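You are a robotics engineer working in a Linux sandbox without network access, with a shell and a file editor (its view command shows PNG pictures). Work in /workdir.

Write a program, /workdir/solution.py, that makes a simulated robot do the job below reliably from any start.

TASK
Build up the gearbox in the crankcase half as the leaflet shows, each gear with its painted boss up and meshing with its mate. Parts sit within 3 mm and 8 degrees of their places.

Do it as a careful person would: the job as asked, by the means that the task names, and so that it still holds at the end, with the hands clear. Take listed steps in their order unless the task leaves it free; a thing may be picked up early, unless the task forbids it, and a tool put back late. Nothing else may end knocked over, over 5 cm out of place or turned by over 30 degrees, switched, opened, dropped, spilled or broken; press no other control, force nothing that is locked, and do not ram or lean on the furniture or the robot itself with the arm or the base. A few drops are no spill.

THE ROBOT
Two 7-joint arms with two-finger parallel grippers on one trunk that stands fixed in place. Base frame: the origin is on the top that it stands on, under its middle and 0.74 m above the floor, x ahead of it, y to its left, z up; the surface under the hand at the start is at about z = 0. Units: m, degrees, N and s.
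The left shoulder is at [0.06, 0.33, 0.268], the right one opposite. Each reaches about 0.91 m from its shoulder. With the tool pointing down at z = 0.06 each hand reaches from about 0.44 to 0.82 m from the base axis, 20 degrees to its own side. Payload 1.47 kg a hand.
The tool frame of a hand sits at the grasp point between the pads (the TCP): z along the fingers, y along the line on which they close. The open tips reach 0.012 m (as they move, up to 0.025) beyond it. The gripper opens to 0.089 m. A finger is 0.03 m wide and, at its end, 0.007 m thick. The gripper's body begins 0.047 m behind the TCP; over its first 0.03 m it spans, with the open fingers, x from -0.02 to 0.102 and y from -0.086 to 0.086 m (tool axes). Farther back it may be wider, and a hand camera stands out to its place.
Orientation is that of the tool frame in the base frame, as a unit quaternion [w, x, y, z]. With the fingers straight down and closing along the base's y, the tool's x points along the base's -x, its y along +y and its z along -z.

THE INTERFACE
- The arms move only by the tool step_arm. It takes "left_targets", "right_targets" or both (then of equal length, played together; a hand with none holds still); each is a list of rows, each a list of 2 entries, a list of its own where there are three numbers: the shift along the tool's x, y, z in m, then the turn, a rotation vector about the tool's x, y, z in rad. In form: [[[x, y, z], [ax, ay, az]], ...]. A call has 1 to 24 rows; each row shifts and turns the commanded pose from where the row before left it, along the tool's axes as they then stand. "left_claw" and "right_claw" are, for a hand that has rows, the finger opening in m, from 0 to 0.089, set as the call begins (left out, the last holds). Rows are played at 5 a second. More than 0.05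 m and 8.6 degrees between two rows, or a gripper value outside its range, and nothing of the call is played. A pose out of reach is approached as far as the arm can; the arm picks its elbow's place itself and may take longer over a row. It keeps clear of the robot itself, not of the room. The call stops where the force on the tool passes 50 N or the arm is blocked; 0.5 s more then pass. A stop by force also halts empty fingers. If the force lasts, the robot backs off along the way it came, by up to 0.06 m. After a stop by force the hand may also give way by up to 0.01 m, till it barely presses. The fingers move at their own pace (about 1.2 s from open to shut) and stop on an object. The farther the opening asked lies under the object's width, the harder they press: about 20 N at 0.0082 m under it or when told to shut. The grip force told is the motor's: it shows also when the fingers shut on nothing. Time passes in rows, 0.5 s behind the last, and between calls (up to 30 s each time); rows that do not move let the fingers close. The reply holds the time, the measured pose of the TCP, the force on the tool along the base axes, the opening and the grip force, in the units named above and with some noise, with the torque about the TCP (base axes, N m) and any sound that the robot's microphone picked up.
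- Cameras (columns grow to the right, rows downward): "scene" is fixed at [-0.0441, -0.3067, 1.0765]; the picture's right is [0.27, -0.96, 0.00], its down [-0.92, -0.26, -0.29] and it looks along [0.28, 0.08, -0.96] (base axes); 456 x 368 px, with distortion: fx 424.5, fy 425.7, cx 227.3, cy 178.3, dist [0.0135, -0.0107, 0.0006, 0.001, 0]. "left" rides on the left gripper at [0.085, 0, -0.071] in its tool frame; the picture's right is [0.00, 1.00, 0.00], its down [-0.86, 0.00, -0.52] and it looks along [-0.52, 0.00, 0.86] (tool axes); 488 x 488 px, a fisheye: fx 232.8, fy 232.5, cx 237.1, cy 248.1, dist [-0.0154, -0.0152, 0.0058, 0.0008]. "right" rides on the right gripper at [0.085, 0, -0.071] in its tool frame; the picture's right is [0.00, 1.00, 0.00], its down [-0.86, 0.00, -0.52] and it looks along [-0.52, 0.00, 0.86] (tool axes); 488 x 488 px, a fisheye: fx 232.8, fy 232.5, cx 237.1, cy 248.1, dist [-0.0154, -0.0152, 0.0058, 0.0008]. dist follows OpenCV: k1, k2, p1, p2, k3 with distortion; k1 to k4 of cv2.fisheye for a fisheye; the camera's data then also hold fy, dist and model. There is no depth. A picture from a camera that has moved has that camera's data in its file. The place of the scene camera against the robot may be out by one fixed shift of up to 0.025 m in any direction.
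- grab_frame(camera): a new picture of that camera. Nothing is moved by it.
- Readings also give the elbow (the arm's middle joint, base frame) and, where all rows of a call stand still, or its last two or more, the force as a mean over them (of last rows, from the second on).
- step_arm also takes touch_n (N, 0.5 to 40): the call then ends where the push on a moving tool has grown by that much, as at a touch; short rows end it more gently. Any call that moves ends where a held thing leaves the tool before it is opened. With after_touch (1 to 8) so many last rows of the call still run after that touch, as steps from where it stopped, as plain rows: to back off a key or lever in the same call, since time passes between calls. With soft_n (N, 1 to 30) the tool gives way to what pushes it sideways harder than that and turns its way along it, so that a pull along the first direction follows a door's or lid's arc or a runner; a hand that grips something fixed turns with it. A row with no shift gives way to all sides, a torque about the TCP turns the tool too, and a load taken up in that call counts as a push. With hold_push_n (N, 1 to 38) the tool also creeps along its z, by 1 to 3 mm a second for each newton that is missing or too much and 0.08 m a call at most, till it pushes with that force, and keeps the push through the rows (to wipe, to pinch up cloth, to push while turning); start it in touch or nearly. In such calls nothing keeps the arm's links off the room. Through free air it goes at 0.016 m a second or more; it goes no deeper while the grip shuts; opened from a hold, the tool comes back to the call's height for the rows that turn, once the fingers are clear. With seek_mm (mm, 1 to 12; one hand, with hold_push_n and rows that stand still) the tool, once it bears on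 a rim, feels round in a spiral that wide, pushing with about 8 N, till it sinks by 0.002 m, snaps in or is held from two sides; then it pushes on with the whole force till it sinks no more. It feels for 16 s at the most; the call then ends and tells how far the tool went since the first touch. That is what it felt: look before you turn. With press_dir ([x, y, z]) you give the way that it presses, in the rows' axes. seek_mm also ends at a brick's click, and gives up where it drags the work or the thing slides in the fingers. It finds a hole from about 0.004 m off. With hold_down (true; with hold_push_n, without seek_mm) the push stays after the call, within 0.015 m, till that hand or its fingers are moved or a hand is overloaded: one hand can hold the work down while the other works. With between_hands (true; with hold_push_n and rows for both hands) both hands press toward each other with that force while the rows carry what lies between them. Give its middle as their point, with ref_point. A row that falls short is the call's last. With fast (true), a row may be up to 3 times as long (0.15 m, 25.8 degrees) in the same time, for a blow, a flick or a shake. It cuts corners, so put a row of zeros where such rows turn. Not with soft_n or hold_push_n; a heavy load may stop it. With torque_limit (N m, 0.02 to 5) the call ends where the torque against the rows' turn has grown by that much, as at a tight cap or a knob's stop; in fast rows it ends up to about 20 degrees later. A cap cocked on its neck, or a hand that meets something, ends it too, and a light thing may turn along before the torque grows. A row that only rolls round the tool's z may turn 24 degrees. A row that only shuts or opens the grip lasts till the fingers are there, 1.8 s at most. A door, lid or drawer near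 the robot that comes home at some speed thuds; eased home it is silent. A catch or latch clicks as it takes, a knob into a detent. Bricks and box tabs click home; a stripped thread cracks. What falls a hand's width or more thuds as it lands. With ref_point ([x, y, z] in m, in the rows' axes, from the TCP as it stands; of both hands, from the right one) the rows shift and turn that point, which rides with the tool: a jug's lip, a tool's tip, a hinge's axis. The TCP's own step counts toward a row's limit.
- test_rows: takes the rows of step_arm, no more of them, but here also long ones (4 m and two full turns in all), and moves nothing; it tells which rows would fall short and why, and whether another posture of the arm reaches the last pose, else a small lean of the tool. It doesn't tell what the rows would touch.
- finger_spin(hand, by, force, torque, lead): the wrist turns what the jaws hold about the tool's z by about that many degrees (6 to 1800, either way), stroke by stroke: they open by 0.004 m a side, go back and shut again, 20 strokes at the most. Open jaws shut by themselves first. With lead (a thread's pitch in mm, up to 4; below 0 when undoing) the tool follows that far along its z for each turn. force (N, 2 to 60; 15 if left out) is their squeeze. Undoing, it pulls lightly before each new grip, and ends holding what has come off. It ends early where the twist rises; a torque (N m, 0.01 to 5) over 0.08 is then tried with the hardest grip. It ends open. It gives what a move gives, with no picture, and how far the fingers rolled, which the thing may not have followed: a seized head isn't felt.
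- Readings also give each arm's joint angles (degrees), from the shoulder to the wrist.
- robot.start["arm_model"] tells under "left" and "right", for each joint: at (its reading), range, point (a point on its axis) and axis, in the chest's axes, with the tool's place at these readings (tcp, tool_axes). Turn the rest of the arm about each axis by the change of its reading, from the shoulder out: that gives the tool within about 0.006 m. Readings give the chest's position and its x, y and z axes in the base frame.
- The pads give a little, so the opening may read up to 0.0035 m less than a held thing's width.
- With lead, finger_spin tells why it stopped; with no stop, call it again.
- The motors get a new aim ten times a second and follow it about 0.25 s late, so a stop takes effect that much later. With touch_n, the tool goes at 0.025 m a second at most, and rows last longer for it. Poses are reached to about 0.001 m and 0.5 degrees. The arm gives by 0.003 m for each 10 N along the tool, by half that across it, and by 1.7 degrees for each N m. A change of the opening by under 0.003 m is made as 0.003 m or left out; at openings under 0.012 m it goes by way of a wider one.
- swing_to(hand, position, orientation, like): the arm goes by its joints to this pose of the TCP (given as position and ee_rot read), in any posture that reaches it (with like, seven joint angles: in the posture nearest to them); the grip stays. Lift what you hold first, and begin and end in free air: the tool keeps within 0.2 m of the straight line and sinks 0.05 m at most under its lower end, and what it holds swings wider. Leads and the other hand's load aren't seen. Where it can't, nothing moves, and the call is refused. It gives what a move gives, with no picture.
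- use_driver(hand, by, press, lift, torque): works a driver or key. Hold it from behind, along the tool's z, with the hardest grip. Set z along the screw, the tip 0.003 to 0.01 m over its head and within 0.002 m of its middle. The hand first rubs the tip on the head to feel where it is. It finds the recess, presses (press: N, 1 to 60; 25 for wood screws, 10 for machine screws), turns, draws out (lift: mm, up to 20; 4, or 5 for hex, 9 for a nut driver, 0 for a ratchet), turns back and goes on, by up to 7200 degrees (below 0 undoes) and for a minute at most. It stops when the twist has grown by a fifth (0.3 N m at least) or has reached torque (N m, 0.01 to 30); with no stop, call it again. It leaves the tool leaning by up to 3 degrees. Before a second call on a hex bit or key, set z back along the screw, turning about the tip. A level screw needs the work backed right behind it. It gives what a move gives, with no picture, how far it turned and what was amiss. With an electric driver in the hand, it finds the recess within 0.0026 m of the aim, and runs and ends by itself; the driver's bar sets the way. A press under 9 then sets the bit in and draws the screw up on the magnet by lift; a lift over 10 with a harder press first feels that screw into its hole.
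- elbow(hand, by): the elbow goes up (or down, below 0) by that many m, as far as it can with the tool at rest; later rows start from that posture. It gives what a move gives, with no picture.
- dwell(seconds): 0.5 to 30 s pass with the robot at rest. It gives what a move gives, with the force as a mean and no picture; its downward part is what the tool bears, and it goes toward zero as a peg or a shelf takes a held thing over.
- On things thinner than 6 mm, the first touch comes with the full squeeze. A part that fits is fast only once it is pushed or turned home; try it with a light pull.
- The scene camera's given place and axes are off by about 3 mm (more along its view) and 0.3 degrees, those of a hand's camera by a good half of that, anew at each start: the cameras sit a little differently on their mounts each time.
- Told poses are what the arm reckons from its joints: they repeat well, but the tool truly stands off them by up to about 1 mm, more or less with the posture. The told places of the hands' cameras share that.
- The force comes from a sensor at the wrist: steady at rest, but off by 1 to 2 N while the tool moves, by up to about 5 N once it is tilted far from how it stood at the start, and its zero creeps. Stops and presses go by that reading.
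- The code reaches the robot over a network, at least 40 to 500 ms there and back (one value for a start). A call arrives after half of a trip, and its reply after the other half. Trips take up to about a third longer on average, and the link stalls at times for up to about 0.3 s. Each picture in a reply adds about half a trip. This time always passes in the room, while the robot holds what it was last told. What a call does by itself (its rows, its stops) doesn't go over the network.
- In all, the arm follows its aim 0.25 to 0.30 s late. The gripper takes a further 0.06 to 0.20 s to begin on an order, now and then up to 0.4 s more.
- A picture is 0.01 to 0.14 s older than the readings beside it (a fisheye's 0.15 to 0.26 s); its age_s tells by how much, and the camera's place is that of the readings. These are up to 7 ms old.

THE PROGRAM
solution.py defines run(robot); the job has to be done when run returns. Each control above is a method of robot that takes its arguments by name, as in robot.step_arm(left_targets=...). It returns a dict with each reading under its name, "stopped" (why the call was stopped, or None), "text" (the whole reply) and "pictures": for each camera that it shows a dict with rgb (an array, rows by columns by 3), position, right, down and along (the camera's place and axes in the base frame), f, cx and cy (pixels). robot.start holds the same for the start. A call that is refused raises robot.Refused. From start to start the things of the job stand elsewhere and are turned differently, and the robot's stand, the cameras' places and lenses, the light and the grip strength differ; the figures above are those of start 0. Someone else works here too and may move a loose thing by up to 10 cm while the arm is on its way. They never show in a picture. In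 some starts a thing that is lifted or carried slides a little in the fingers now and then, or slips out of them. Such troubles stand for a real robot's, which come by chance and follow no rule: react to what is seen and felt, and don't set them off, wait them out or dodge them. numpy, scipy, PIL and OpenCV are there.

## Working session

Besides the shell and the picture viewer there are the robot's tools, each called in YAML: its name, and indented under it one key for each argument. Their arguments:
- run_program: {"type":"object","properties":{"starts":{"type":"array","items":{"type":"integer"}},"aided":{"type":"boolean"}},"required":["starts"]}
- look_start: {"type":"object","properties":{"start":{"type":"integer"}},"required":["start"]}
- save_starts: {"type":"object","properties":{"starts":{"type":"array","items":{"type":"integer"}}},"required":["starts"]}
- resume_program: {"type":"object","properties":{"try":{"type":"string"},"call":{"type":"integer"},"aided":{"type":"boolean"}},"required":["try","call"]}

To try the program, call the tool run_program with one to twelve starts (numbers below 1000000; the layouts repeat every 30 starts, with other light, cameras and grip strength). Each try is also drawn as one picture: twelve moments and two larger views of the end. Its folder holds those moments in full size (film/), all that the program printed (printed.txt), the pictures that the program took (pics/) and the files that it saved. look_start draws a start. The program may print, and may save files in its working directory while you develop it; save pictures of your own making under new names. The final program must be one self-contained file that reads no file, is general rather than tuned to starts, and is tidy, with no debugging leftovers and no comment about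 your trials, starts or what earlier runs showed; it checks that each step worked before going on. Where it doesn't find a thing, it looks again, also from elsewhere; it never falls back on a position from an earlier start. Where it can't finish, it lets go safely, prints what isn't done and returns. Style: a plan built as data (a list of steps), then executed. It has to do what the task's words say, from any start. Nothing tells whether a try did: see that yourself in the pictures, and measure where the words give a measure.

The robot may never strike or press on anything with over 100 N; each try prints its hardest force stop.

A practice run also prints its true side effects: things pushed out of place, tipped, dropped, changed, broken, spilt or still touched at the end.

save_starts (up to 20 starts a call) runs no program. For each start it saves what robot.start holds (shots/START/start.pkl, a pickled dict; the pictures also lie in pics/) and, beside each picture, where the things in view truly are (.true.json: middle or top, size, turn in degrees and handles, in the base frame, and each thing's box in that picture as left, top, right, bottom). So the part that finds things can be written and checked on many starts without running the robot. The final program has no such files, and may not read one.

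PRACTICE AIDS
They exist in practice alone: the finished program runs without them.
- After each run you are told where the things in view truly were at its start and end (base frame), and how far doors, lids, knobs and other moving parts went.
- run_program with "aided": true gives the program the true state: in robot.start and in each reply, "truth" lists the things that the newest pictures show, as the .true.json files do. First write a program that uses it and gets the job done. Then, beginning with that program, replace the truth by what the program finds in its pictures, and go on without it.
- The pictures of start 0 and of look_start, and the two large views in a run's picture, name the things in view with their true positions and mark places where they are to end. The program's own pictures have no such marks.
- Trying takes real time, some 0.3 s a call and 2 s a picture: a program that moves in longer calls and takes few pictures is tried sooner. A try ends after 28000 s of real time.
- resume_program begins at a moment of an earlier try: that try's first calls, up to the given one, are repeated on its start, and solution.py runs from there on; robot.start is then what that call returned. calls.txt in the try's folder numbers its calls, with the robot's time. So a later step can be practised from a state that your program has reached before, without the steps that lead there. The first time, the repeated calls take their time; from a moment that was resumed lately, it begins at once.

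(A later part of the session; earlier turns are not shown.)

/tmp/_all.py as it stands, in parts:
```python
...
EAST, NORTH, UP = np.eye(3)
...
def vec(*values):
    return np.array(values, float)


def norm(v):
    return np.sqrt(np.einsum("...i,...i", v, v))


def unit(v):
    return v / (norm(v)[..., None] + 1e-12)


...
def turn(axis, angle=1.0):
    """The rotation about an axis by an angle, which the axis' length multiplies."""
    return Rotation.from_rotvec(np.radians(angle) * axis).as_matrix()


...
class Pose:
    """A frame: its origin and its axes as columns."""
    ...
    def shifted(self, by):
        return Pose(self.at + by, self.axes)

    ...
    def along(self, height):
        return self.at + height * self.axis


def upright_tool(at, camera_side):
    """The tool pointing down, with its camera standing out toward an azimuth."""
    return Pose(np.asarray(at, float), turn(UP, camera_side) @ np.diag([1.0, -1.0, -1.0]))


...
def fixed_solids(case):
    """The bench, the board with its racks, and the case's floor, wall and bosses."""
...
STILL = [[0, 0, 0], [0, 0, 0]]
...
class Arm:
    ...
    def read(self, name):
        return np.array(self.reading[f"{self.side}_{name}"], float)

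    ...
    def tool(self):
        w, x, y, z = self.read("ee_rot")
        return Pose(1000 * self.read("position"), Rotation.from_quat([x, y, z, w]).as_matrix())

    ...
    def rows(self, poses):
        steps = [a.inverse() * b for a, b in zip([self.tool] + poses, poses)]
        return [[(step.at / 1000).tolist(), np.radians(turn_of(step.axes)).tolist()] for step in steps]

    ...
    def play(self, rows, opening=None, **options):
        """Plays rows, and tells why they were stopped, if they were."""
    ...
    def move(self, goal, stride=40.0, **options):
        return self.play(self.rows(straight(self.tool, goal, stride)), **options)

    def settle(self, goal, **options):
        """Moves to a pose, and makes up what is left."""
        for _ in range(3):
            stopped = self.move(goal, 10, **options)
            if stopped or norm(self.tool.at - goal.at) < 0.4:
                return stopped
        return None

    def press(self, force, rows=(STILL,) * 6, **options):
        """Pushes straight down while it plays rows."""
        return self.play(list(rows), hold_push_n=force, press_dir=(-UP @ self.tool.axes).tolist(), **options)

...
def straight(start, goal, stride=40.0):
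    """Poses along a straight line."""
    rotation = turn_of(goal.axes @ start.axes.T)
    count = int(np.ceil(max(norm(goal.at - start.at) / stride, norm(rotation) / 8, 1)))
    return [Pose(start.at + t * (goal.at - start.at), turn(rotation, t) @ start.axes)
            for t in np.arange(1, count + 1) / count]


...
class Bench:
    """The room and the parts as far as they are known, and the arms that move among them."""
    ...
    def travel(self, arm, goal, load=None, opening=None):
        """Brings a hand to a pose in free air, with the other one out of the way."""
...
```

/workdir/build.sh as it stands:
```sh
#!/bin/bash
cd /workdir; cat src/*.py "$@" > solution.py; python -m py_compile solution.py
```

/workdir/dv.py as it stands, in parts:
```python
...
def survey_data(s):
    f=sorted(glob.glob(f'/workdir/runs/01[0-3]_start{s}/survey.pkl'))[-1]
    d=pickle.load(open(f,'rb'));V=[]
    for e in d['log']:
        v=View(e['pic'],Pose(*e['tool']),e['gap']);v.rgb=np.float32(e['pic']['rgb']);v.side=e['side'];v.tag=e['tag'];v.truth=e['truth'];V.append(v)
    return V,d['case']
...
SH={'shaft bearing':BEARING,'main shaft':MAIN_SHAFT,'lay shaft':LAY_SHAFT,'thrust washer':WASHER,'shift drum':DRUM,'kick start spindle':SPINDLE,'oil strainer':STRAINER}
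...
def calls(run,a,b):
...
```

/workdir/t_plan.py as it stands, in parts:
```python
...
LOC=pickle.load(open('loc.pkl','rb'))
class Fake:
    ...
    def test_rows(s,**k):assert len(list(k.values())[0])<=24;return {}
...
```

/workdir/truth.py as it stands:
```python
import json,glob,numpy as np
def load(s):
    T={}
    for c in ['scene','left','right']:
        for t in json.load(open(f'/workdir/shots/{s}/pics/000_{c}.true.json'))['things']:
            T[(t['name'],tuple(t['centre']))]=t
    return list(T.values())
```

```bash
cd /workdir; sed -i 's/for l in r\[.text.\].split(.\\n.) if not l.startswith((.left_.,.right_.,.time_s.,.chest.,.stopped.))\]/for l in r["text"].split("\\n") if "joints allow" not in l and not l.startswith(("left_","right_","time_s","chest","stopped"))]/' dv.py; cat > _a.py <<'E'
from dv import *
calls('017_start24',57,64);print();calls('017_start24',311,316);print();calls('017_start24',421,426);print();calls('017_start2',88,93);print();calls('017_start2',458,463)
E
python _a.py | sed 's/ M \[[^]]*\]//; s/ J \[[^]]*\]//'
```

```text
57 grab_frame 
58 l 2 t125 [235.2 455.8  54.5] lean 0 side 35 F [ 0.2  0.2 -0.2] gap 43.3  
59 l 1 t126 [236.2 454.7  54. ] lean 0 side 35 F [0.2 0.1 0.3] gap 43.3  
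60 l 2 t127 [236.4 454.5  43.3] lean 0 side 35 F [ 0.3  0.1 -0.2] gap 43.3 {'touch_n': 5} 
61 l 1 t128 [236.3 455.5  43.5] lean 0 side 35 F [ 0.  -0.3 -0.1] gap 43.3 {'touch_n': 5} 
62 l 1 t129 [235.5 454.8  44.5] lean 0 side 35 F [ 0.1 -0.4 -0.3] gap 43.3 {'touch_n': 5} 
63 l 3 t131 [236.9 456.3  48. ] lean 0 side 35 F [0.2 0.  1.8] gap 25.7 {'left_claw': 0.0254} stopped in row 1 (left hand): the held thing left the tool; 
64 l 3 t132 [236.9 456.4  48. ] lean 0 side 35 F [ 0.  -0.2  0.2] gap 43.7 {'left_claw': 0.0434} 

311 r 2 t501 [ 425.5 -202.2   48.4] lean 0 side 24 F [0.1 0.2 0.3] gap 32.8 {'touch_n': 5} 
312 r 1 t502 [ 424.7 -202.5   48.5] lean 0 side 24 F [0.2 0.1 0.2] gap 32.8 {'touch_n': 5} 
313 r 1 t502 [ 425.  -203.7   48.4] lean 0 side 24 F [0.1 0.1 0.2] gap 32.8 {'touch_n': 5} 
314 r 3 t504 [ 425.  -203.6   48.4] lean 0 side 24 F [0.2 0.2 0.4] gap 23.8 {'right_claw': 0.015399999999999999} 
315 r 6 t506 [ 425.3 -203.3   73. ] lean 0 side 24 F [0.1 0.1 0.3] gap 14.8 {'touch_n': 10} stopped in row 6 (right hand): the held thing left the tool;
316 r 23 t511 [ 418.3 -222.   215.2] lean 0 side -111 F [0.4 0.3 0.2] gap 14.8  

421 l 1 t660 [331.8 484.6  60.6] lean 0 side 35 F [ 0.3 -0.2 -1.1] gap 33.1  
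422 l 1 t661 [330.7 484.1  59.6] lean 0 side 35 F [ 0.  -0.6 -0.7] gap 33.1  
423 l 2 t662 [330.9 484.4  48.5] lean 0 side 35 F [-0.3  0.2 -0.4] gap 33.1 {'touch_n': 5} 
424 l 3 t664 [330.9 484.4  48.5] lean 0 side 35 F [-0.5  0.1 -0.5] gap 24.2 {'left_claw': 0.015399999999999999} 
425 l 5 t665 [330.8 484.   66.7] lean 0 side 35 F [-0.2 -0.1 -0.7] gap 13.3 {'touch_n': 10} stopped in row 4 (left hand): the held thing left the tool; 
426 l 23 t670 [327.6 463.8 215.3] lean 0 side -100 F [ 0.1 -0.4 -1. ] gap 16.0  

88 l 1 t180 [240.  332.7  54. ] lean 0 side -2 F [0.1 0.1 0. ] gap 43.3  
89 l 2 t181 [240.8 334.   44.1] lean 0 side -1 F [-0.2  0.3  0. ] gap 43.3 {'touch_n': 5} 
90 l 1 t182 [241.  332.7  43.6] lean 0 side -2 F [-0.1  0.2  0. ] gap 43.3 {'touch_n': 5} 
91 l 3 t184 [241.  332.8  43.7] lean 0 side -2 F [0.  0.4 0.2] gap 35.0 {'left_claw': 0.0254} 
92 l 5 t186 [241.  332.3  68.8] lean 0 side -2 F [ 0.   0.1 -0.7] gap 35.0 {'touch_n': 10} 
93 l 21 t189 [366.3 146.6 182.5] lean 0 side -65 F [0.  0.2 0.1] gap 25.1  stopped in row 14 (left hand): the held thing left the tool;

458 l 2 t796 [315.7 390.7  60. ] lean 0 side -40 F [ 0.   0.5 -0.2] gap 33.1  
459 l 2 t798 [316.2 390.9  48.2] lean 0 side -41 F [0.1 0.4 0. ] gap 33.1 {'touch_n': 5} 
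460 l 3 t800 [316.2 390.9  48.2] lean 0 side -41 F [-0.2  0.3  0.1] gap 23.9 {'left_claw': 0.015399999999999999} 
461 l 5 t801 [316.2 390.7  73.1] lean 0 side -41 F [ 0.   0.4 -1.5] gap 23.9 {'touch_n': 10} 
462 l 19 t803 [341.5 353.7 197.1] lean 1 side -42 F [ 0.2  0.7 -0.4] gap 15.2  stopped in row 7 (left hand): the held thing left the tool; 
463 l 14 t807 [330.6 337.6 215. ] lean 0 side -125 F [0.3 0.7 0. ] gap 15.2  
```

```bash
cd /workdir; cat > x_phys3.py <<'E'


np.set_printoptions(precision=1,suppress=True,linewidth=200)
def run(robot):
    b=Bench(robot);L,R=b.arms;b.case=Pose(vec(369,47,0));b.room=fixed_solids(b.case)
    def st(a,tag):
        r=a.reading;print(f" {tag}: tcp{a.tool.at} F{a.read('contact_force')} gap {a.gap:.1f} gf {a.read('finger_force')} J{a.read('joint angles').round()} {(r['stopped'] or '')[:70]}",[l[:200] for l in r['text'].split('\n') if 'reach' in l])
    def truth(a,name,near):
        t=robot.grab_frame(camera=a.side)['truth'];t=min([x for x in t if name in x['name']],key=lambda t:norm(1000*vec(*t['centre'])-near));print('   truth',t['centre'],t['tilt'],t['foot_top_z']);return 1000*vec(*t['centre'])
    def tl(at,z,x):return Pose(at,np.stack([x,np.cross(z,x),z],1))
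    # washer
    b.travel(L,upright_tool(vec(298,300,120),90),opening=36);w=truth(L,'washer',vec(298,300,21))
    L.settle(upright_tool(vec(w[0],w[1],20-6+25),90));L.play([STILL]*3,17.8);st(L,'rail grip');L.move(L.tool.shifted(30*UP),10);truth(L,'washer',w)
    L.move(upright_tool(vec(250,310,70),30));L.move(upright_tool(vec(250,310,30),30),2,touch_n=2);st(L,'tips on board');L.play([STILL]*3,36);L.move(L.tool.shifted(30*UP))
    for k,(back,under) in enumerate([(0,9),(0,3),(-1,9),(.7,9)]):
        w=truth(L,'washer',vec(250,310,13))
        L.settle(upright_tool(vec(w[0],w[1],45),30),opening=34);L.move(upright_tool(vec(w[0],w[1],30),30),1.5,touch_n=2);st(L,f'touch {back} {under}')
        if back:L.move(L.tool.shifted(back*UP))
        L.play([STILL]*3,26.8-under);st(L,'closed');L.move(L.tool.shifted(30*UP),5);st(L,'lifted');truth(L,'washer',w);L.play([STILL]*10);st(L,'later')
        L.move(upright_tool(vec(250,310,30),30),2,touch_n=2);L.play([STILL]*3,36);L.move(L.tool.shifted(30*UP))
    b.travel(L,L.rest)
    robot.elbow(hand='left',by=.3);L.play([STILL]);st(L,'elbow')
    P=vec(330,0,280)
    for name,A,B in [('opposed',tl(P+(0,25,0),-NORTH,UP),tl(P-(0,25,0),NORTH,EAST)),('opposed same',tl(P+(0,25,0),-NORTH,UP),tl(P-(0,25,0),NORTH,UP)),
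        ('vee',tl(P+(0,28,7),unit(vec(0,-1,-1)),unit(vec(0,1,-1))),tl(P+(0,-18,18),unit(vec(0,1,-1)),EAST))]:
        print(name)
        L.move(A.shifted(-120*A.axis),opening=50 if name!='vee' else 10);R.move(B.shifted(-120*B.axis),opening=33 if name!='vee' else 19);L.move(A);st(L,'A')
        for d in(60,40,25,15,8,2,-5):
            r=robot.test_rows(right_targets=R.rows(straight(R.tool,B.shifted(-d*B.axis))));print('  ',d,r['text'][:170])
        R.move(B.shifted(-30*B.axis));R.move(B.shifted(-3*B.axis),5,touch_n=4);st(R,f'B {(B.at-R.tool.at)@B.axis:.1f}');robot.grab_frame(camera='right');robot.grab_frame(camera='left')
        R.move(B.shifted(-120*B.axis));L.move(A.shifted(-120*A.axis))
E
./build.sh x_phys3.py
```

```text
(no output)
```

run_program:
  starts: [17]
  aided: true

```text
start 17: the program ran to its end; ended at 173 s after 113 calls; force stops 0; side effects: none; picture: runs/018_start17/film.png
truly, at the start (base frame, m): shaft bearing middle [0.2, -0.046, 0.018], turned -167.0 degrees; shaft bearing middle [0.229, 0.399, 0.018], turned -1.0 degrees; main shaft middle [0.461, 0.235, 0.065], turned -90.0 degrees; lay shaft middle [0.462, 0.285, 0.065], turned -90.0 degrees; white marked lay gear middle [0.448, -0.18, 0.02], turned -90.0 degrees; red marked main gear middle [0.512, 0.308, 0.014], turned -61.0 degrees; red marked lay gear middle [0.438, -0.308, 0.02], turned -122.0 degrees; yellow marked main gear middle [0.368, 0.308, 0.02], turned 98.0 degrees; yellow marked lay gear middle [0.362, -0.148, 0.02], turned -23.0 degrees; blue marked main gear middle [0.517, 0.399, 0.015], turned 129.0 degrees; blue marked lay gear middle [0.332, -0.297, 0.02], turned -107.0 degrees; thrust washer middle [0.298, 0.24, 0.021], turned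 -90.0 degrees; thrust washer middle [0.298, 0.3, 0.021], turned -90.0 degrees; shift drum middle [0.39, 0.404, 0.058], turned 64.0 degrees; kick start spindle middle [0.329, 0.221, 0.056], turned 52.0 degrees; oil strainer middle [0.243, -0.18, 0.029], turned -90.0 degrees
truly, at the end (base frame, m): shaft bearing middle [0.2, -0.046, 0.018], turned -167.0 degrees; shaft bearing middle [0.229, 0.399, 0.018], turned -1.0 degrees; main shaft middle [0.461, 0.235, 0.065], turned -90.0 degrees; lay shaft middle [0.462, 0.285, 0.065], turned -90.0 degrees; white marked lay gear middle [0.448, -0.18, 0.02], turned -90.0 degrees; red marked main gear middle [0.512, 0.308, 0.014], turned -61.0 degrees; red marked lay gear middle [0.438, -0.308, 0.02], turned -122.0 degrees; yellow marked main gear middle [0.368, 0.308, 0.02], turned 98.0 degrees; yellow marked lay gear middle [0.362, -0.148, 0.02], turned -23.0 degrees; blue marked main gear middle [0.517, 0.399, 0.015], turned 129.0 degrees; blue marked lay gear middle [0.332, -0.297, 0.02], turned -107.0 degrees; thrust washer middle [0.298, 0.24, 0.021], turned -90.0 degrees; thrust washer middle [0.251, 0.309, 0.013], turned -149.0 degrees; shift drum middle [0.39, 0.404, 0.058], turned 64.0 degrees; kick start spindle middle [0.329, 0.221, 0.056], turned 52.0 degrees; oil strainer middle [0.243, -0.18, 0.029], turned -90.0 degrees
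ap 17.5 gf 0.1 J[ 46. -56. -66. 179. -66.  57.  75.] stopped in row 3 (left hand): the held thing left the tool; the comman []
 lifted: tcp[250.8 310.9  69. ] F[ 0.3 -0.1  0. ] gap 17.5 gf 0.1 J[ 44. -65. -57. 178. -56.  66.  72.]  []
   truth [0.25, 0.31, 0.013] 0 [0.012, 0.014]
 later: tcp[250.9 310.9  68.5] F[0.3 0.  0. ] gap 17.5 gf 0.1 J[ 44. -64. -57. 178. -56.  66.  72.]  []
   truth [0.25, 0.31, 0.013] 0 [0.012, 0.014]
 touch 0.7 9: tcp[249.5 310.2  36.9] F[-0.1  0.3  1.8] gap 32.9 gf 0.5 J[ 45. -55. -66. 180. -66.  55.  75.] stopped in row 7 (left hand): the force on the tool changed by as much []
 closed: tcp[250.4 310.6  39.1] F[-0.2  0.   6.3] gap 17.5 gf 0.0 J[ 45. -55. -65. 180. -65.  55.  75.]  []
 lifted: tcp[249.5 310.1  67.3] F[ 0.1 -0.1 -0.3] gap 17.5 gf 0.1 J[ 43. -64. -56. 179. -56.  64.  72.]  []
   truth [0.251, 0.309, 0.013] 0 [0.012, 0.014]
 later: tcp[249.8 310.2  67.3] F[0.4 0.  0. ] gap 17.5 gf 0.0 J[ 43. -64. -56. 179. -56.  64.  72.]  []
 elbow: tcp[291.4 530.5 329.7] F[0.3 0.  0.2] gap 35.5 gf 0.2 J[-29. -34.  -8. 130.  -5.  84.   4.]  []
opposed
 A: tcp[330.1  25.2 281. ] F[ 0.6 -0.3 -0.1] gap 49.7 gf 0.1 J[  99.  -80.  -74.  164.   53.    8. -126.]  []
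   60 every row is in reach
   40 every row is in reach
   25 every row is in reach
   15 every row is in reach
   8 every row is in reach
   2 every row is in reach
   -5 every row is in reach
 B 3.7: tcp[330.9 -28.7 280. ] F[-4.   0.9 -0.1] gap 33.1 gf 0.1 J[ 58. -24. -41. 160.  96.  66. -54.]  []
opposed same
 A: tcp[330.3  25.3 280.3] F[ 0.6  0.4 -0.4] gap 49.7 gf 0.0 J[  99.  -81.  -75.  164.   54.    8. -127.]  []
   60 every row is in reach
   40 every row is in reach
   25 every row is in reach
   15 every row is in reach
   8 every row is in reach
   2 every row is in reach
   -5 every row is in reach
 B 2.7: tcp[330.  -27.7 279.8] F[-4.1  0.8  0. ] gap 33.1 gf 0.0 J[  73.  -32.  -55.  160.   93.   56. -146.]  []
vee
 A: tcp[329.  105.4 366. ] F[0.4 0.2 0.3] gap 9.6 gf 0.1 J[ 138. -116.  -32.  138.  -66.  102. -175.]  ['left hand out of reach, approached as far as the arm can: row 1 (row 1: joint 2, 7 at its end (1 is at the shoulder); short by 0.021 m and 1.0 degrees)']
   60 every row is in reach
   40 every row is in reach
   25 every row is in reach
   15 every row is in reach
   8 every row is in reach
   2 every row is in reach
   -5 every row is in reach
 B 3.5: tcp[330.5 -20.6 300.4] F[-2.6  0.2 -0.4] gap 19.2 gf 0.1 J[ 23. -32.   9. 146.  56.  53.   1.]  []
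```

```bash
cd /workdir; head -30 runs/018_start17/printed.txt | cut -c1-190; ls runs/018_start17/pics | tr '\n' ' '
```

```text
   truth [0.298, 0.3, 0.021] 0 [0.02, 0.022]
 rail grip: tcp[297.6 300.5  38.9] F[ 0.   0.  -0.1] gap 26.9 gf 18.7 J[-14. -22.  30. 174.  23.  28.  82.]  []
   truth [0.297, 0.3, 0.051] 0 [0.05, 0.052]
 tips on board: tcp[250.7 310.1  37.1] F[0.  0.1 0.8] gap 26.9 gf 18.6 J[ 48. -60. -70. 179. -70.  60.  78.] stopped in row 19 (left hand): the force on the tool changed by as muc []
   truth [0.25, 0.31, 0.013] 0 [0.012, 0.014]
 touch 0 9: tcp[249.8 309.9  37.1] F[0.3 0.  0.9] gap 32.9 gf 0.1 J[ 48. -58. -69. 179. -69.  59.  77.] stopped in row 8 (left hand): the force on the tool changed by as much []
 closed: tcp[250.7 309.8  39.1] F[-0.5 -0.3  6.8] gap 17.5 gf 0.0 J[ 48. -59. -68. 179. -68.  59.  77.]  []
 lifted: tcp[250.3 310.   67.1] F[ 0.1 -0.1 -0.1] gap 18.0 gf 0.0 J[ 45. -66. -59. 179. -59.  67.  74.]  []
   truth [0.25, 0.31, 0.013] 0 [0.012, 0.014]
 later: tcp[250.2 310.   66.9] F[0.  0.  0.1] gap 18.0 gf 0.2 J[ 45. -66. -59. 179. -59.  67.  74.]  []
   truth [0.25, 0.31, 0.013] 0 [0.012, 0.014]
 touch 0 3: tcp[249.6 309.4  36.9] F[0.3 0.2 0.7] gap 32.9 gf 0.3 J[ 47. -57. -68. 179. -68.  57.  76.] stopped in row 8 (left hand): the force on the tool changed by as much []
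 closed: tcp[250.3 309.8  38.9] F[-0.2  0.2  6.2] gap 23.5 gf 0.0 J[ 47. -57. -67. 179. -67.  58.  76.]  []
 lifted: tcp[249.  309.5  67.2] F[ 0.1  0.  -0.2] gap 23.3 gf 0.0 J[ 44. -66. -58. 179. -58.  66.  73.]  []
   truth [0.249, 0.311, 0.013] 0 [0.012, 0.014]
 later: tcp[248.9 309.4  67. ] F[ 0.1 -0.1 -0.1] gap 23.3 gf 0.0 J[ 44. -66. -58. 179. -58.  66.  73.]  []
   truth [0.249, 0.311, 0.013] 0 [0.012, 0.014]
 touch -1 9: tcp[249. 311.  37.] F[0.2 0.4 0.9] gap 33.1 gf 0.1 J[ 46. -56. -67. 180. -67.  56.  75.] stopped in row 7 (left hand): the force on the tool changed by as much []
 closed: tcp[250.3 311.1  39.4] F[-0.1  0.  -0.1] gap 17.5 gf 0.1 J[ 46. -56. -66. 179. -66.  57.  75.] stopped in row 3 (left hand): the held thing left the tool; the comman []
 lifted: tcp[250.8 310.9  69. ] F[ 0.3 -0.1  0. ] gap 17.5 gf 0.1 J[ 44. -65. -57. 178. -56.  66.  72.]  []
   truth [0.25, 0.31, 0.013] 0 [0.012, 0.014]
 later: tcp[250.9 310.9  68.5] F[0.3 0.  0. ] gap 17.5 gf 0.1 J[ 44. -64. -57. 178. -56.  66.  72.]  []
   truth [0.25, 0.31, 0.013] 0 [0.012, 0.014]
 touch 0.7 9: tcp[249.5 310.2  36.9] F[-0.1  0.3  1.8] gap 32.9 gf 0.5 J[ 45. -55. -66. 180. -66.  55.  75.] stopped in row 7 (left hand): the force on the tool changed by as much []
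 closed: tcp[250.4 310.6  39.1] F[-0.2  0.   6.3] gap 17.5 gf 0.0 J[ 45. -55. -65. 180. -65.  55.  75.]  []
 lifted: tcp[249.5 310.1  67.3] F[ 0.1 -0.1 -0.3] gap 17.5 gf 0.1 J[ 43. -64. -56. 179. -56.  64.  72.]  []
   truth [0.251, 0.309, 0.013] 0 [0.012, 0.014]
 later: tcp[249.8 310.2  67.3] F[0.4 0.  0. ] gap 17.5 gf 0.0 J[ 43. -64. -56. 179. -56.  64.  72.]  []
 elbow: tcp[291.4 530.5 329.7] F[0.3 0.  0.2] gap 35.5 gf 0.2 J[-29. -34.  -8. 130.  -5.  84.   4.]  []
opposed
000_left.json 000_left.png 000_right.json 000_right.png 000_scene.json 000_scene.png 007_left.json 007_left.png 015_left.json 015_left.png 021_left.json 021_left.png 030_left.json 030_left.png 036_left.json 036_left.png 044_left.json 044_left.png 050_left.json 050_left.png 058_left.json 058_left.png 064_left.json 064_left.png 074_left.json 074_left.png 098_right.json 098_right.png 099_left.json 099_left.png 115_right.json 115_right.png 116_left.json 116_left.png 133_right.json 133_right.png 134_left.json 134_left.png 
```

View /workdir/runs/018_start17/film.png

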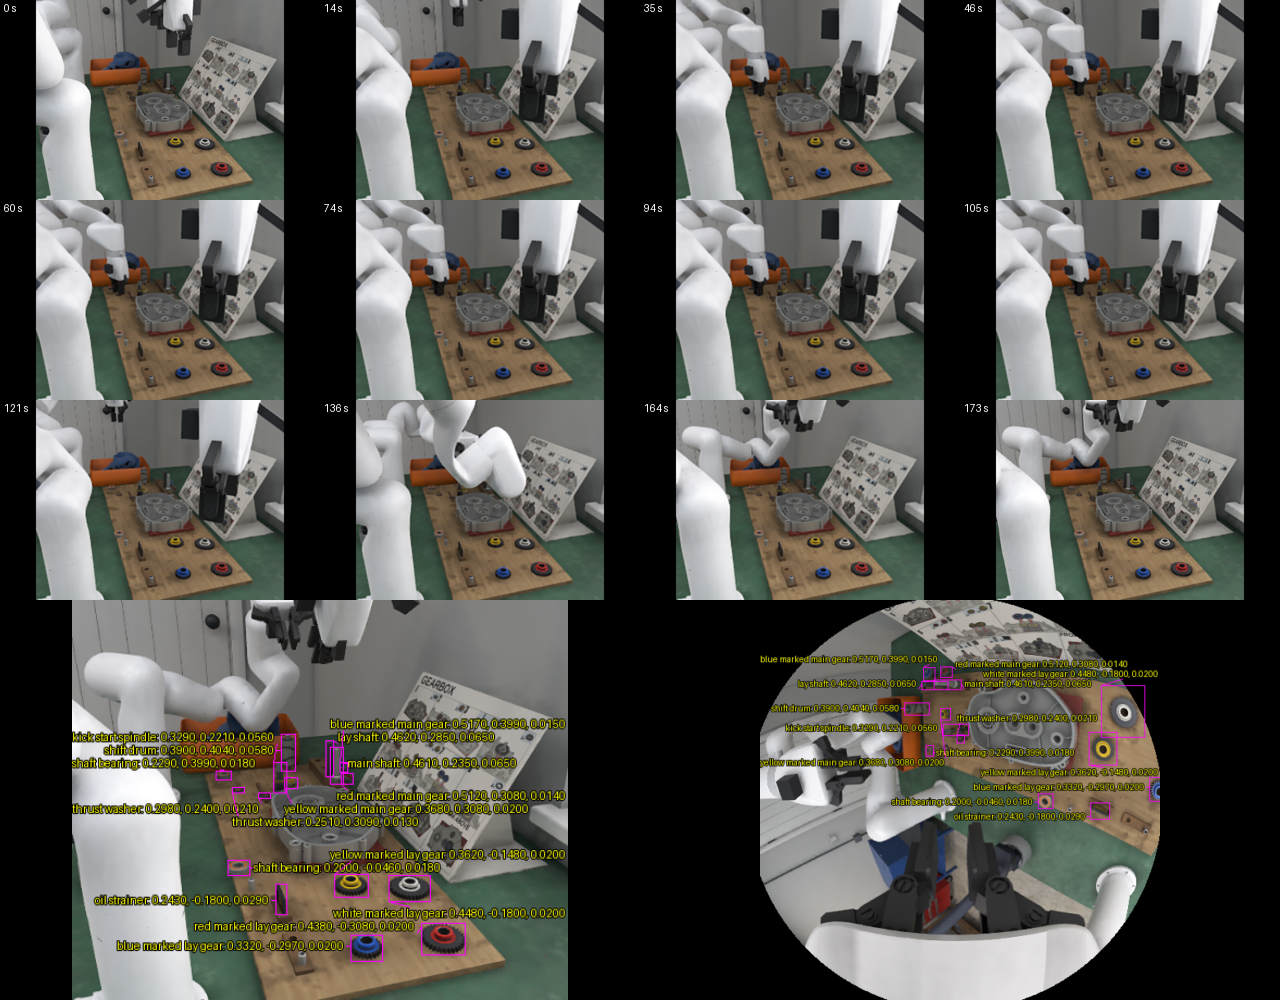

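```bash
cd /workdir; python - <<'E'
s=open('x_phys3.py').read()
a=s.index("    for k,(back,under)")
s=s[:a].replace('250,310','330,340').replace("L.move(upright_tool(vec(330,340,70),30));","L.move(L.tool.shifted(100*UP));L.move(upright_tool(vec(330,340,170),30));L.move(upright_tool(vec(330,340,70),30));").replace('330,340','262,350').replace('b.arms;','b.arms;L,R=R,L;L,R=R,L;')+'''
    for k,(push,under,lean) in enumerate([(10,9,0),(20,9,0),(32,9,0),(20,2,0),(20,9,25),(20,9,45),(10,1,0)]):
        w=truth(L,'washer',vec(262,350,13));ax=upright_tool(w,0).axes@turn(NORTH,lean);corner=ax@vec(-15 if (ax@EAST)[2]>0 else 15,0,24.8) if lean else ax@vec(0,0,24.8)
        g=Pose(vec(w[0],w[1],12)-corner,ax)
        L.move(g.shifted(30*UP),opening=33);L.settle(g.shifted(5*UP));L.move(g.shifted(-3*UP),1.5,touch_n=2);L.press(push,[STILL]*8);st(L,f'== press {push} {under} {lean} {g.at}')
        L.press(push,[STILL]*8,opening=26.8-under);st(L,'closed');L.move(L.tool.shifted(35*UP),5);st(L,'lifted');truth(L,'washer',w);L.play([STILL]*10);st(L,'later')
        L.move(g.shifted(-3*UP),2,touch_n=2);L.play([STILL]*3,36);L.move(L.tool.shifted(30*UP))
'''
open('x_phys3.py','w').write(s)
E
./build.sh x_phys3.py
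```

```text
(no output)
```

run_program:
  starts: [17]
  aided: true

```text
start 17: the program ran to its end; ended at 192 s after 120 calls; force stops 1, the hardest at 50 N; side effects: none; picture: runs/019_start17/film.png
truly, at the start (base frame, m): shaft bearing middle [0.2, -0.046, 0.018], turned -167.0 degrees; shaft bearing middle [0.229, 0.399, 0.018], turned -1.0 degrees; main shaft middle [0.461, 0.235, 0.065], turned -90.0 degrees; lay shaft middle [0.462, 0.285, 0.065], turned -90.0 degrees; white marked lay gear middle [0.448, -0.18, 0.02], turned -90.0 degrees; red marked main gear middle [0.512, 0.308, 0.014], turned -61.0 degrees; red marked lay gear middle [0.438, -0.308, 0.02], turned -122.0 degrees; yellow marked main gear middle [0.368, 0.308, 0.02], turned 98.0 degrees; yellow marked lay gear middle [0.362, -0.148, 0.02], turned -23.0 degrees; blue marked main gear middle [0.517, 0.399, 0.015], turned 129.0 degrees; blue marked lay gear middle [0.332, -0.297, 0.02], turned -107.0 degrees; thrust washer middle [0.298, 0.24, 0.021], turned -90.0 degrees; thrust washer middle [0.298, 0.3, 0.021], turned -90.0 degrees; shift drum middle [0.39, 0.404, 0.058], turned 64.0 degrees; kick start spindle middle [0.329, 0.221, 0.056], turned 52.0 degrees; oil strainer middle [0.243, -0.18, 0.029], turned -90.0 degrees
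truly, at the end (base frame, m): shaft bearing middle [0.2, -0.046, 0.018], turned -167.0 degrees; shaft bearing middle [0.229, 0.399, 0.018], turned -1.0 degrees; main shaft middle [0.461, 0.235, 0.065], turned -90.0 degrees; lay shaft middle [0.462, 0.285, 0.065], turned -90.0 degrees; white marked lay gear middle [0.448, -0.18, 0.02], turned -90.0 degrees; red marked main gear middle [0.512, 0.308, 0.014], turned -60.0 degrees; red marked lay gear middle [0.438, -0.308, 0.02], turned -122.0 degrees; yellow marked main gear middle [0.368, 0.308, 0.02], turned 98.0 degrees; yellow marked lay gear middle [0.362, -0.148, 0.02], turned -23.0 degrees; blue marked main gear middle [0.517, 0.399, 0.015], turned 129.0 degrees; blue marked lay gear middle [0.332, -0.297, 0.02], turned -107.0 degrees; thrust washer middle [0.298, 0.24, 0.021], turned -90.0 degrees; thrust washer middle [0.261, 0.356, 0.013], turned -156.0 degrees; shift drum middle [0.39, 0.404, 0.058], turned 64.0 degrees; kick start spindle middle [0.329, 0.221, 0.056], turned 52.0 degrees; oil strainer middle [0.243, -0.18, 0.029], turned -90.0 degrees
eft hand): the held thing left the tool; the comman []
   truth [0.26, 0.356, 0.013] 0 [0.012, 0.014]
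 later: tcp[260.4 353.4  39.6] F[0.4 0.  0.2] gap 25.2 gf 0.1 J[ 13. -36. -34. 181. -35.  34.  14.]  []
   truth [0.26, 0.356, 0.013] 0 [0.012, 0.014]
 == press 20 9 25 [263.1 356.   40.8]: tcp[266.  355.2  61.2] F[0.3 0.1 0.3] gap 33.1 gf 0.0 J[  37. -114.  -86.  181.  -91.  107.   36.]  ['left hand out of reach, approached as far as the arm can: row 2 (row 2: joint 4 at its end (1 is at the shoulder); short by 0.0 m and 0.0 degrees)']
 closed: tcp[267.7 355.5  55.7] F[ 0.2 -0.1  0. ] gap 17.3 gf 0.1 J[  36. -112.  -88.  181.  -93.  105.   36.]  ['left hand out of reach, approached as far as the arm can: row 2 (row 2: joint 4 at its end (1 is at the shoulder); short by 0.0 m and 0.0 degrees)']
 lifted: tcp[266.9 354.7  90.7] F[0.3 0.2 0. ] gap 17.3 gf 0.0 J[  40. -102.  -69.  179.  -75.   95.   39.]  []
   truth [0.26, 0.356, 0.013] 0 [0.012, 0.014]
 later: tcp[266.8 354.7  90.5] F[0.2 0.2 0. ] gap 17.3 gf 0.1 J[  40. -102.  -69.  179.  -75.   95.   39.]  []
   truth [0.26, 0.356, 0.013] 0 [0.012, 0.014]
 == press 20 9 45 [253.1 356.   40.1]: tcp[277.3 358.2 105.3] F[0.1 0.1 0.2] gap 33.1 gf 0.1 J[  38. -115.  -70.  181.  -79.  102.   36.]  ['left hand out of reach, approached as far as the arm can: row 1 (row 1: joint 2, 4 at its end (1 is at the shoulder); short by 0.0 m and 0.0 degrees)']
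 closed: tcp[278.1 358.1 102.4] F[0.1 0.  0.2] gap 18.5 gf 0.1 J[  38. -115.  -72.  181.  -80.  103.   36.]  ['left hand out of reach, approached as far as the arm can: row 2 (row 2: joint 2, 4 at its end (1 is at the shoulder); short by 0.0 m and 0.0 degrees)']
 lifted: tcp[276.9 358.1 136.7] F[ 0.2  0.  -0.1] gap 18.5 gf 0.0 J[  40. -105.  -55.  178.  -65.   94.   37.]  []
   truth [0.26, 0.356, 0.013] 0 [0.012, 0.014]
 later: tcp[276.9 358.1 136.7] F[0.2 0.  0. ] gap 18.5 gf 0.0 J[  40. -105.  -55.  178.  -65.   94.   37.]  []
   truth [0.26, 0.356, 0.013] 0 [0.012, 0.014]
 == press 10 1 0 [260.  356.   36.8]: tcp[260.5 356.2  36.8] F[-2.5  1.2 10.1] gap 33.6 gf 1.2 J[ 46. -84. -83. 175. -82.  84.  42.]  []
 closed: tcp[260.6 355.9  38.5] F[1.3 0.2 7. ] gap 26.4 gf 0.1 J[ 46. -84. -82. 175. -82.  84.  41.]  []
 lifted: tcp[259.8 355.7  71.3] F[0.2 0.1 0. ] gap 25.9 gf 0.1 J[ 46. -87. -72. 174. -71.  88.  41.]  []
   truth [0.26, 0.356, 0.013] 0 [0.012, 0.014]
 later: tcp[259.9 355.9  71.2] F[ 0.3  0.1 -0.1] gap 25.9 gf 0.0 J[ 46. -87. -72. 174. -71.  88.  41.]  []
```

```bash
cd /workdir; cat runs/019_start17/printed.txt | sed 's/ J\[[^]]*\]//' | cut -c1-150
```

```text
   truth [0.298, 0.3, 0.021] 0 [0.02, 0.022]
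 rail grip: tcp[297.6 300.5  38.9] F[ 0.   0.  -0.1] gap 26.9 gf 18.7  []
   truth [0.297, 0.3, 0.051] 0 [0.05, 0.052]
 tips on board: tcp[263.2 350.3  37.5] F[0.1 0.  0.7] gap 26.9 gf 19.2 stopped in row 18 (left hand): the force on the tool changed by as muc []
   truth [0.262, 0.35, 0.013] 0 [0.012, 0.014]
 == press 10 9 0 [262.  350.   36.8]: tcp[262.8 350.5  36.7] F[-4.  -0.2 10.6] gap 33.1 gf 1.3  []
 closed: tcp[264.7 350.   39.5] F[0.3 0.  0.8] gap 17.5 gf 0.0 stopped in row 1 (left hand): the held thing left the tool; the comman []
 lifted: tcp[263.7 349.9  74.7] F[0.2 0.1 0. ] gap 17.5 gf 0.2  []
   truth [0.262, 0.35, 0.013] 0 [0.012, 0.014]
 later: tcp[263.6 349.9  74.5] F[0.1 0.  0. ] gap 17.5 gf 0.1  []
   truth [0.262, 0.35, 0.013] 0 [0.012, 0.014]
 == press 20 9 0 [262.  350.   36.8]: tcp[264.3 350.8  35.6] F[-4.8  1.4 19.1] gap 35.5 gf 4.2  []
 closed: tcp[266.4 351.5  39.1] F[-2.7  0.3 24.5] gap 14.9 gf 1.2  []
 lifted: tcp[261.2 350.1  40.2] F[ 0.2 -0.2 -0.1] gap 17.3 gf 0.2 stopped in row 3 (left hand): the held thing left the tool; the comman []
   truth [0.261, 0.351, 0.013] 0 [0.012, 0.014]
 later: tcp[261.2 350.1  40.1] F[0.3 0.1 0.1] gap 17.3 gf 0.0  []
   truth [0.261, 0.351, 0.013] 0 [0.012, 0.014]
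 == press 32 9 0 [261.  351.   36.8]: tcp[263.3 351.5  37. ] F[0.4 0.1 0.3] gap 34.1 gf 0.1 stopped in row 5 (left hand): the force on the tool passed
 closed: tcp[266.2 352.5  38.9] F[-8.5  0.1 36.8] gap 16.3 gf 3.0  []
 lifted: tcp[265.  351.3  39.4] F[-0.3 -0.1  1.7] gap 17.5 gf 0.1 stopped in row 3 (left hand): the held thing left the tool; the comman []
   truth [0.261, 0.352, 0.013] 0 [0.012, 0.014]
 later: tcp[265.2 351.4  39.4] F[0.1 0.  0.8] gap 17.5 gf 0.1  []
   truth [0.261, 0.353, 0.013] 0 [0.012, 0.014]
 == press 20 2 0 [261.  353.   36.8]: tcp[264.6 354.9  37.3] F[-5.1 -0.3 26.5] gap 30.7 gf 8.6  []
 closed: tcp[265.  355.   38.1] F[-2.7 -0.9 22.4] gap 25.2 gf 6.8  []
 lifted: tcp[260.3 353.3  39.6] F[0.4 0.1 0. ] gap 25.2 gf 0.2 stopped in row 2 (left hand): the held thing left the tool; the comman []
   truth [0.26, 0.356, 0.013] 0 [0.012, 0.014]
 later: tcp[260.4 353.4  39.6] F[0.4 0.  0.2] gap 25.2 gf 0.1  []
   truth [0.26, 0.356, 0.013] 0 [0.012, 0.014]
 == press 20 9 25 [263.1 356.   40.8]: tcp[266.  355.2  61.2] F[0.3 0.1 0.3] gap 33.1 gf 0.0  ['left hand out of reach, approached as far as the arm c
 closed: tcp[267.7 355.5  55.7] F[ 0.2 -0.1  0. ] gap 17.3 gf 0.1  ['left hand out of reach, approached as far as the arm can: row 2 (row 2: joint 4 a
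 lifted: tcp[266.9 354.7  90.7] F[0.3 0.2 0. ] gap 17.3 gf 0.0  []
   truth [0.26, 0.356, 0.013] 0 [0.012, 0.014]
 later: tcp[266.8 354.7  90.5] F[0.2 0.2 0. ] gap 17.3 gf 0.1  []
   truth [0.26, 0.356, 0.013] 0 [0.012, 0.014]
 == press 20 9 45 [253.1 356.   40.1]: tcp[277.3 358.2 105.3] F[0.1 0.1 0.2] gap 33.1 gf 0.1  ['left hand out of reach, approached as far as the arm c
 closed: tcp[278.1 358.1 102.4] F[0.1 0.  0.2] gap 18.5 gf 0.1  ['left hand out of reach, approached as far as the arm can: row 2 (row 2: joint 2, 4 a
 lifted: tcp[276.9 358.1 136.7] F[ 0.2  0.  -0.1] gap 18.5 gf 0.0  []
   truth [0.26, 0.356, 0.013] 0 [0.012, 0.014]
 later: tcp[276.9 358.1 136.7] F[0.2 0.  0. ] gap 18.5 gf 0.0  []
   truth [0.26, 0.356, 0.013] 0 [0.012, 0.014]
 == press 10 1 0 [260.  356.   36.8]: tcp[260.5 356.2  36.8] F[-2.5  1.2 10.1] gap 33.6 gf 1.2  []
 closed: tcp[260.6 355.9  38.5] F[1.3 0.2 7. ] gap 26.4 gf 0.1  []
 lifted: tcp[259.8 355.7  71.3] F[0.2 0.1 0. ] gap 25.9 gf 0.1  []
   truth [0.26, 0.356, 0.013] 0 [0.012, 0.014]
 later: tcp[259.9 355.9  71.2] F[ 0.3  0.1 -0.1] gap 25.9 gf 0.0  []
```

```bash
cd /workdir; cat > _a.py <<'E'
from t_plan import *
for s,names in [(0,'bearing'),(1,'bearing'),(3,'bearing'),(7,'bearing'),(10,'bearing'),(11,'bearing'),(18,'bearing'),(20,'bearing'),(4,'red marked main'),(7,'red marked main'),(29,'blue marked main'),(7,'spindle'),(29,'spindle'),(7,'dowel'),(22,'dowel')]:
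    c=survey_data(s)[1]
    for n,p in LOC[s]:
        if names in n:
            P=Pose(*p);m=P.along(SH[n].height/2)
            print(s,n,m.round(),'rel',(m-c).round()[:2],P.axis,[(k,(Pose(*q).along(SH[k].height/2)-m).round()) for k,q in LOC[s] if q and q is not p and norm(Pose(*q).along(SH[k].height/2)-m)<70])
E
python _a.py; cat t_lay.py
```

```text
0 shaft bearing [285.  76.  17.] rel [-84. 329.] [-0. -0.  1.] []
0 shaft bearing [93. 26.  5.] rel [-276.  279.] [ 0. -0.  1.] []
1 shaft bearing [169.  51.  17.] rel [-150.   54.] [-0. -0.  1.] []
1 shaft bearing [ 84. -54.   5.] rel [-235.  -51.] [ 0. -0.  1.] []
3 shaft bearing [91.  3.  5.] rel [-228.    6.] [ 0. -0.  1.] []
3 shaft bearing [162. -14.  17.] rel [-157.  -11.] [ 0. -0.  1.] []
7 shaft bearing [185. 140.  17.] rel [-134.   93.] [-0.  0.  1.] []
7 shaft bearing [203. 382.  17.] rel [-116.  335.] [ 0. -0.  1.] []
10 shaft bearing [209. 310.  17.] rel [-110.  313.] [ 0. -0.  1.] []
10 shaft bearing [125. -89.  12.] rel [-194.  -86.] [-0.45  0.    0.89] []
11 shaft bearing [230.   5.  18.] rel [-139.   58.] [-0.  0.  1.] []
11 shaft bearing [103. -46.   5.] rel [-266.    7.] [ 0. -0.  1.] []
18 shaft bearing [190. -90.  17.] rel [-129.  -87.] [0. 0. 1.] []
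18 shaft bearing [ 53. -70.   6.] rel [-266.  -67.] [ 0. -0.  1.] []
20 shaft bearing [180. -26.  13.] rel [-189.   27.] [-0.55  0.01  0.83] []
20 shaft bearing [175. 230.  11.] rel [-194.  283.] [-0.39 -0.06  0.92] []
4 red marked main gear [373. 146.  20.] rel [ 54. 199.] [-0.  0.  1.] [('lay shaft', array([39., 39., 43.])), ('shift drum', array([-51.,  32.,   9.]))]
7 red marked main gear [367. 222.  20.] rel [ 48. 175.] [-0. -0.  1.] [('kick start spindle', array([-56.,  -3.,   6.]))]
29 blue marked main gear [329. 304.  20.] rel [-40. 357.] [-0. -0.  1.] [('kick start spindle', array([57., -1.,  6.]))]
7 kick start spindle [311. 219.  26.] rel [ -8. 172.] [ 1.    0.01 -0.  ] [('thrust washer', array([-63.,  21.,  -6.])), ('red marked main gear', array([56.,  3., -6.]))]
29 kick start spindle [386. 303.  26.] rel [ 17. 356.] [-1.   -0.02  0.  ] [('blue marked main gear', array([-57.,   1.,  -6.]))]
7 dowel [ 127. -126.    5.] rel [-192. -173.] [-1.   -0.01 -0.  ] []
7 dowel [ 460. -243.   10.] rel [ 141. -290.] [0. 0. 1.] []
22 dowel [221. -52.  22.] rel [-148. -149.] [ 0. -0.  1.] []
22 dowel [ 508. -237.    5.] rel [ 139. -334.] [-0.99  0.13 -0.  ] []
from dv import *
ims=[];L=list(map(int,sys.argv[1:]))
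for s in L:
    V,case=survey(s);c=case.at
    X,Y=np.meshgrid(np.arange(220,-330,-1.5),np.arange(500,-470,-1.5),indexing='ij');P=np.stack([X+c[0],Y+c[1],0*X+14],-1)
    acc=0;W=0
    for v in V:
        uv=v.project(P);d=P-v.pose.at;w=v.shows(uv)*(-d[...,2]/norm(d))**24/norm(d)**2+1e-30
        acc=acc+sample(v.rgb,uv)*w[...,None];W=W+w
    ims.append(np.clip(acc/W[...,None]*1.2,0,255).astype(np.uint8))
sheet(ims,'a',3,L)
```

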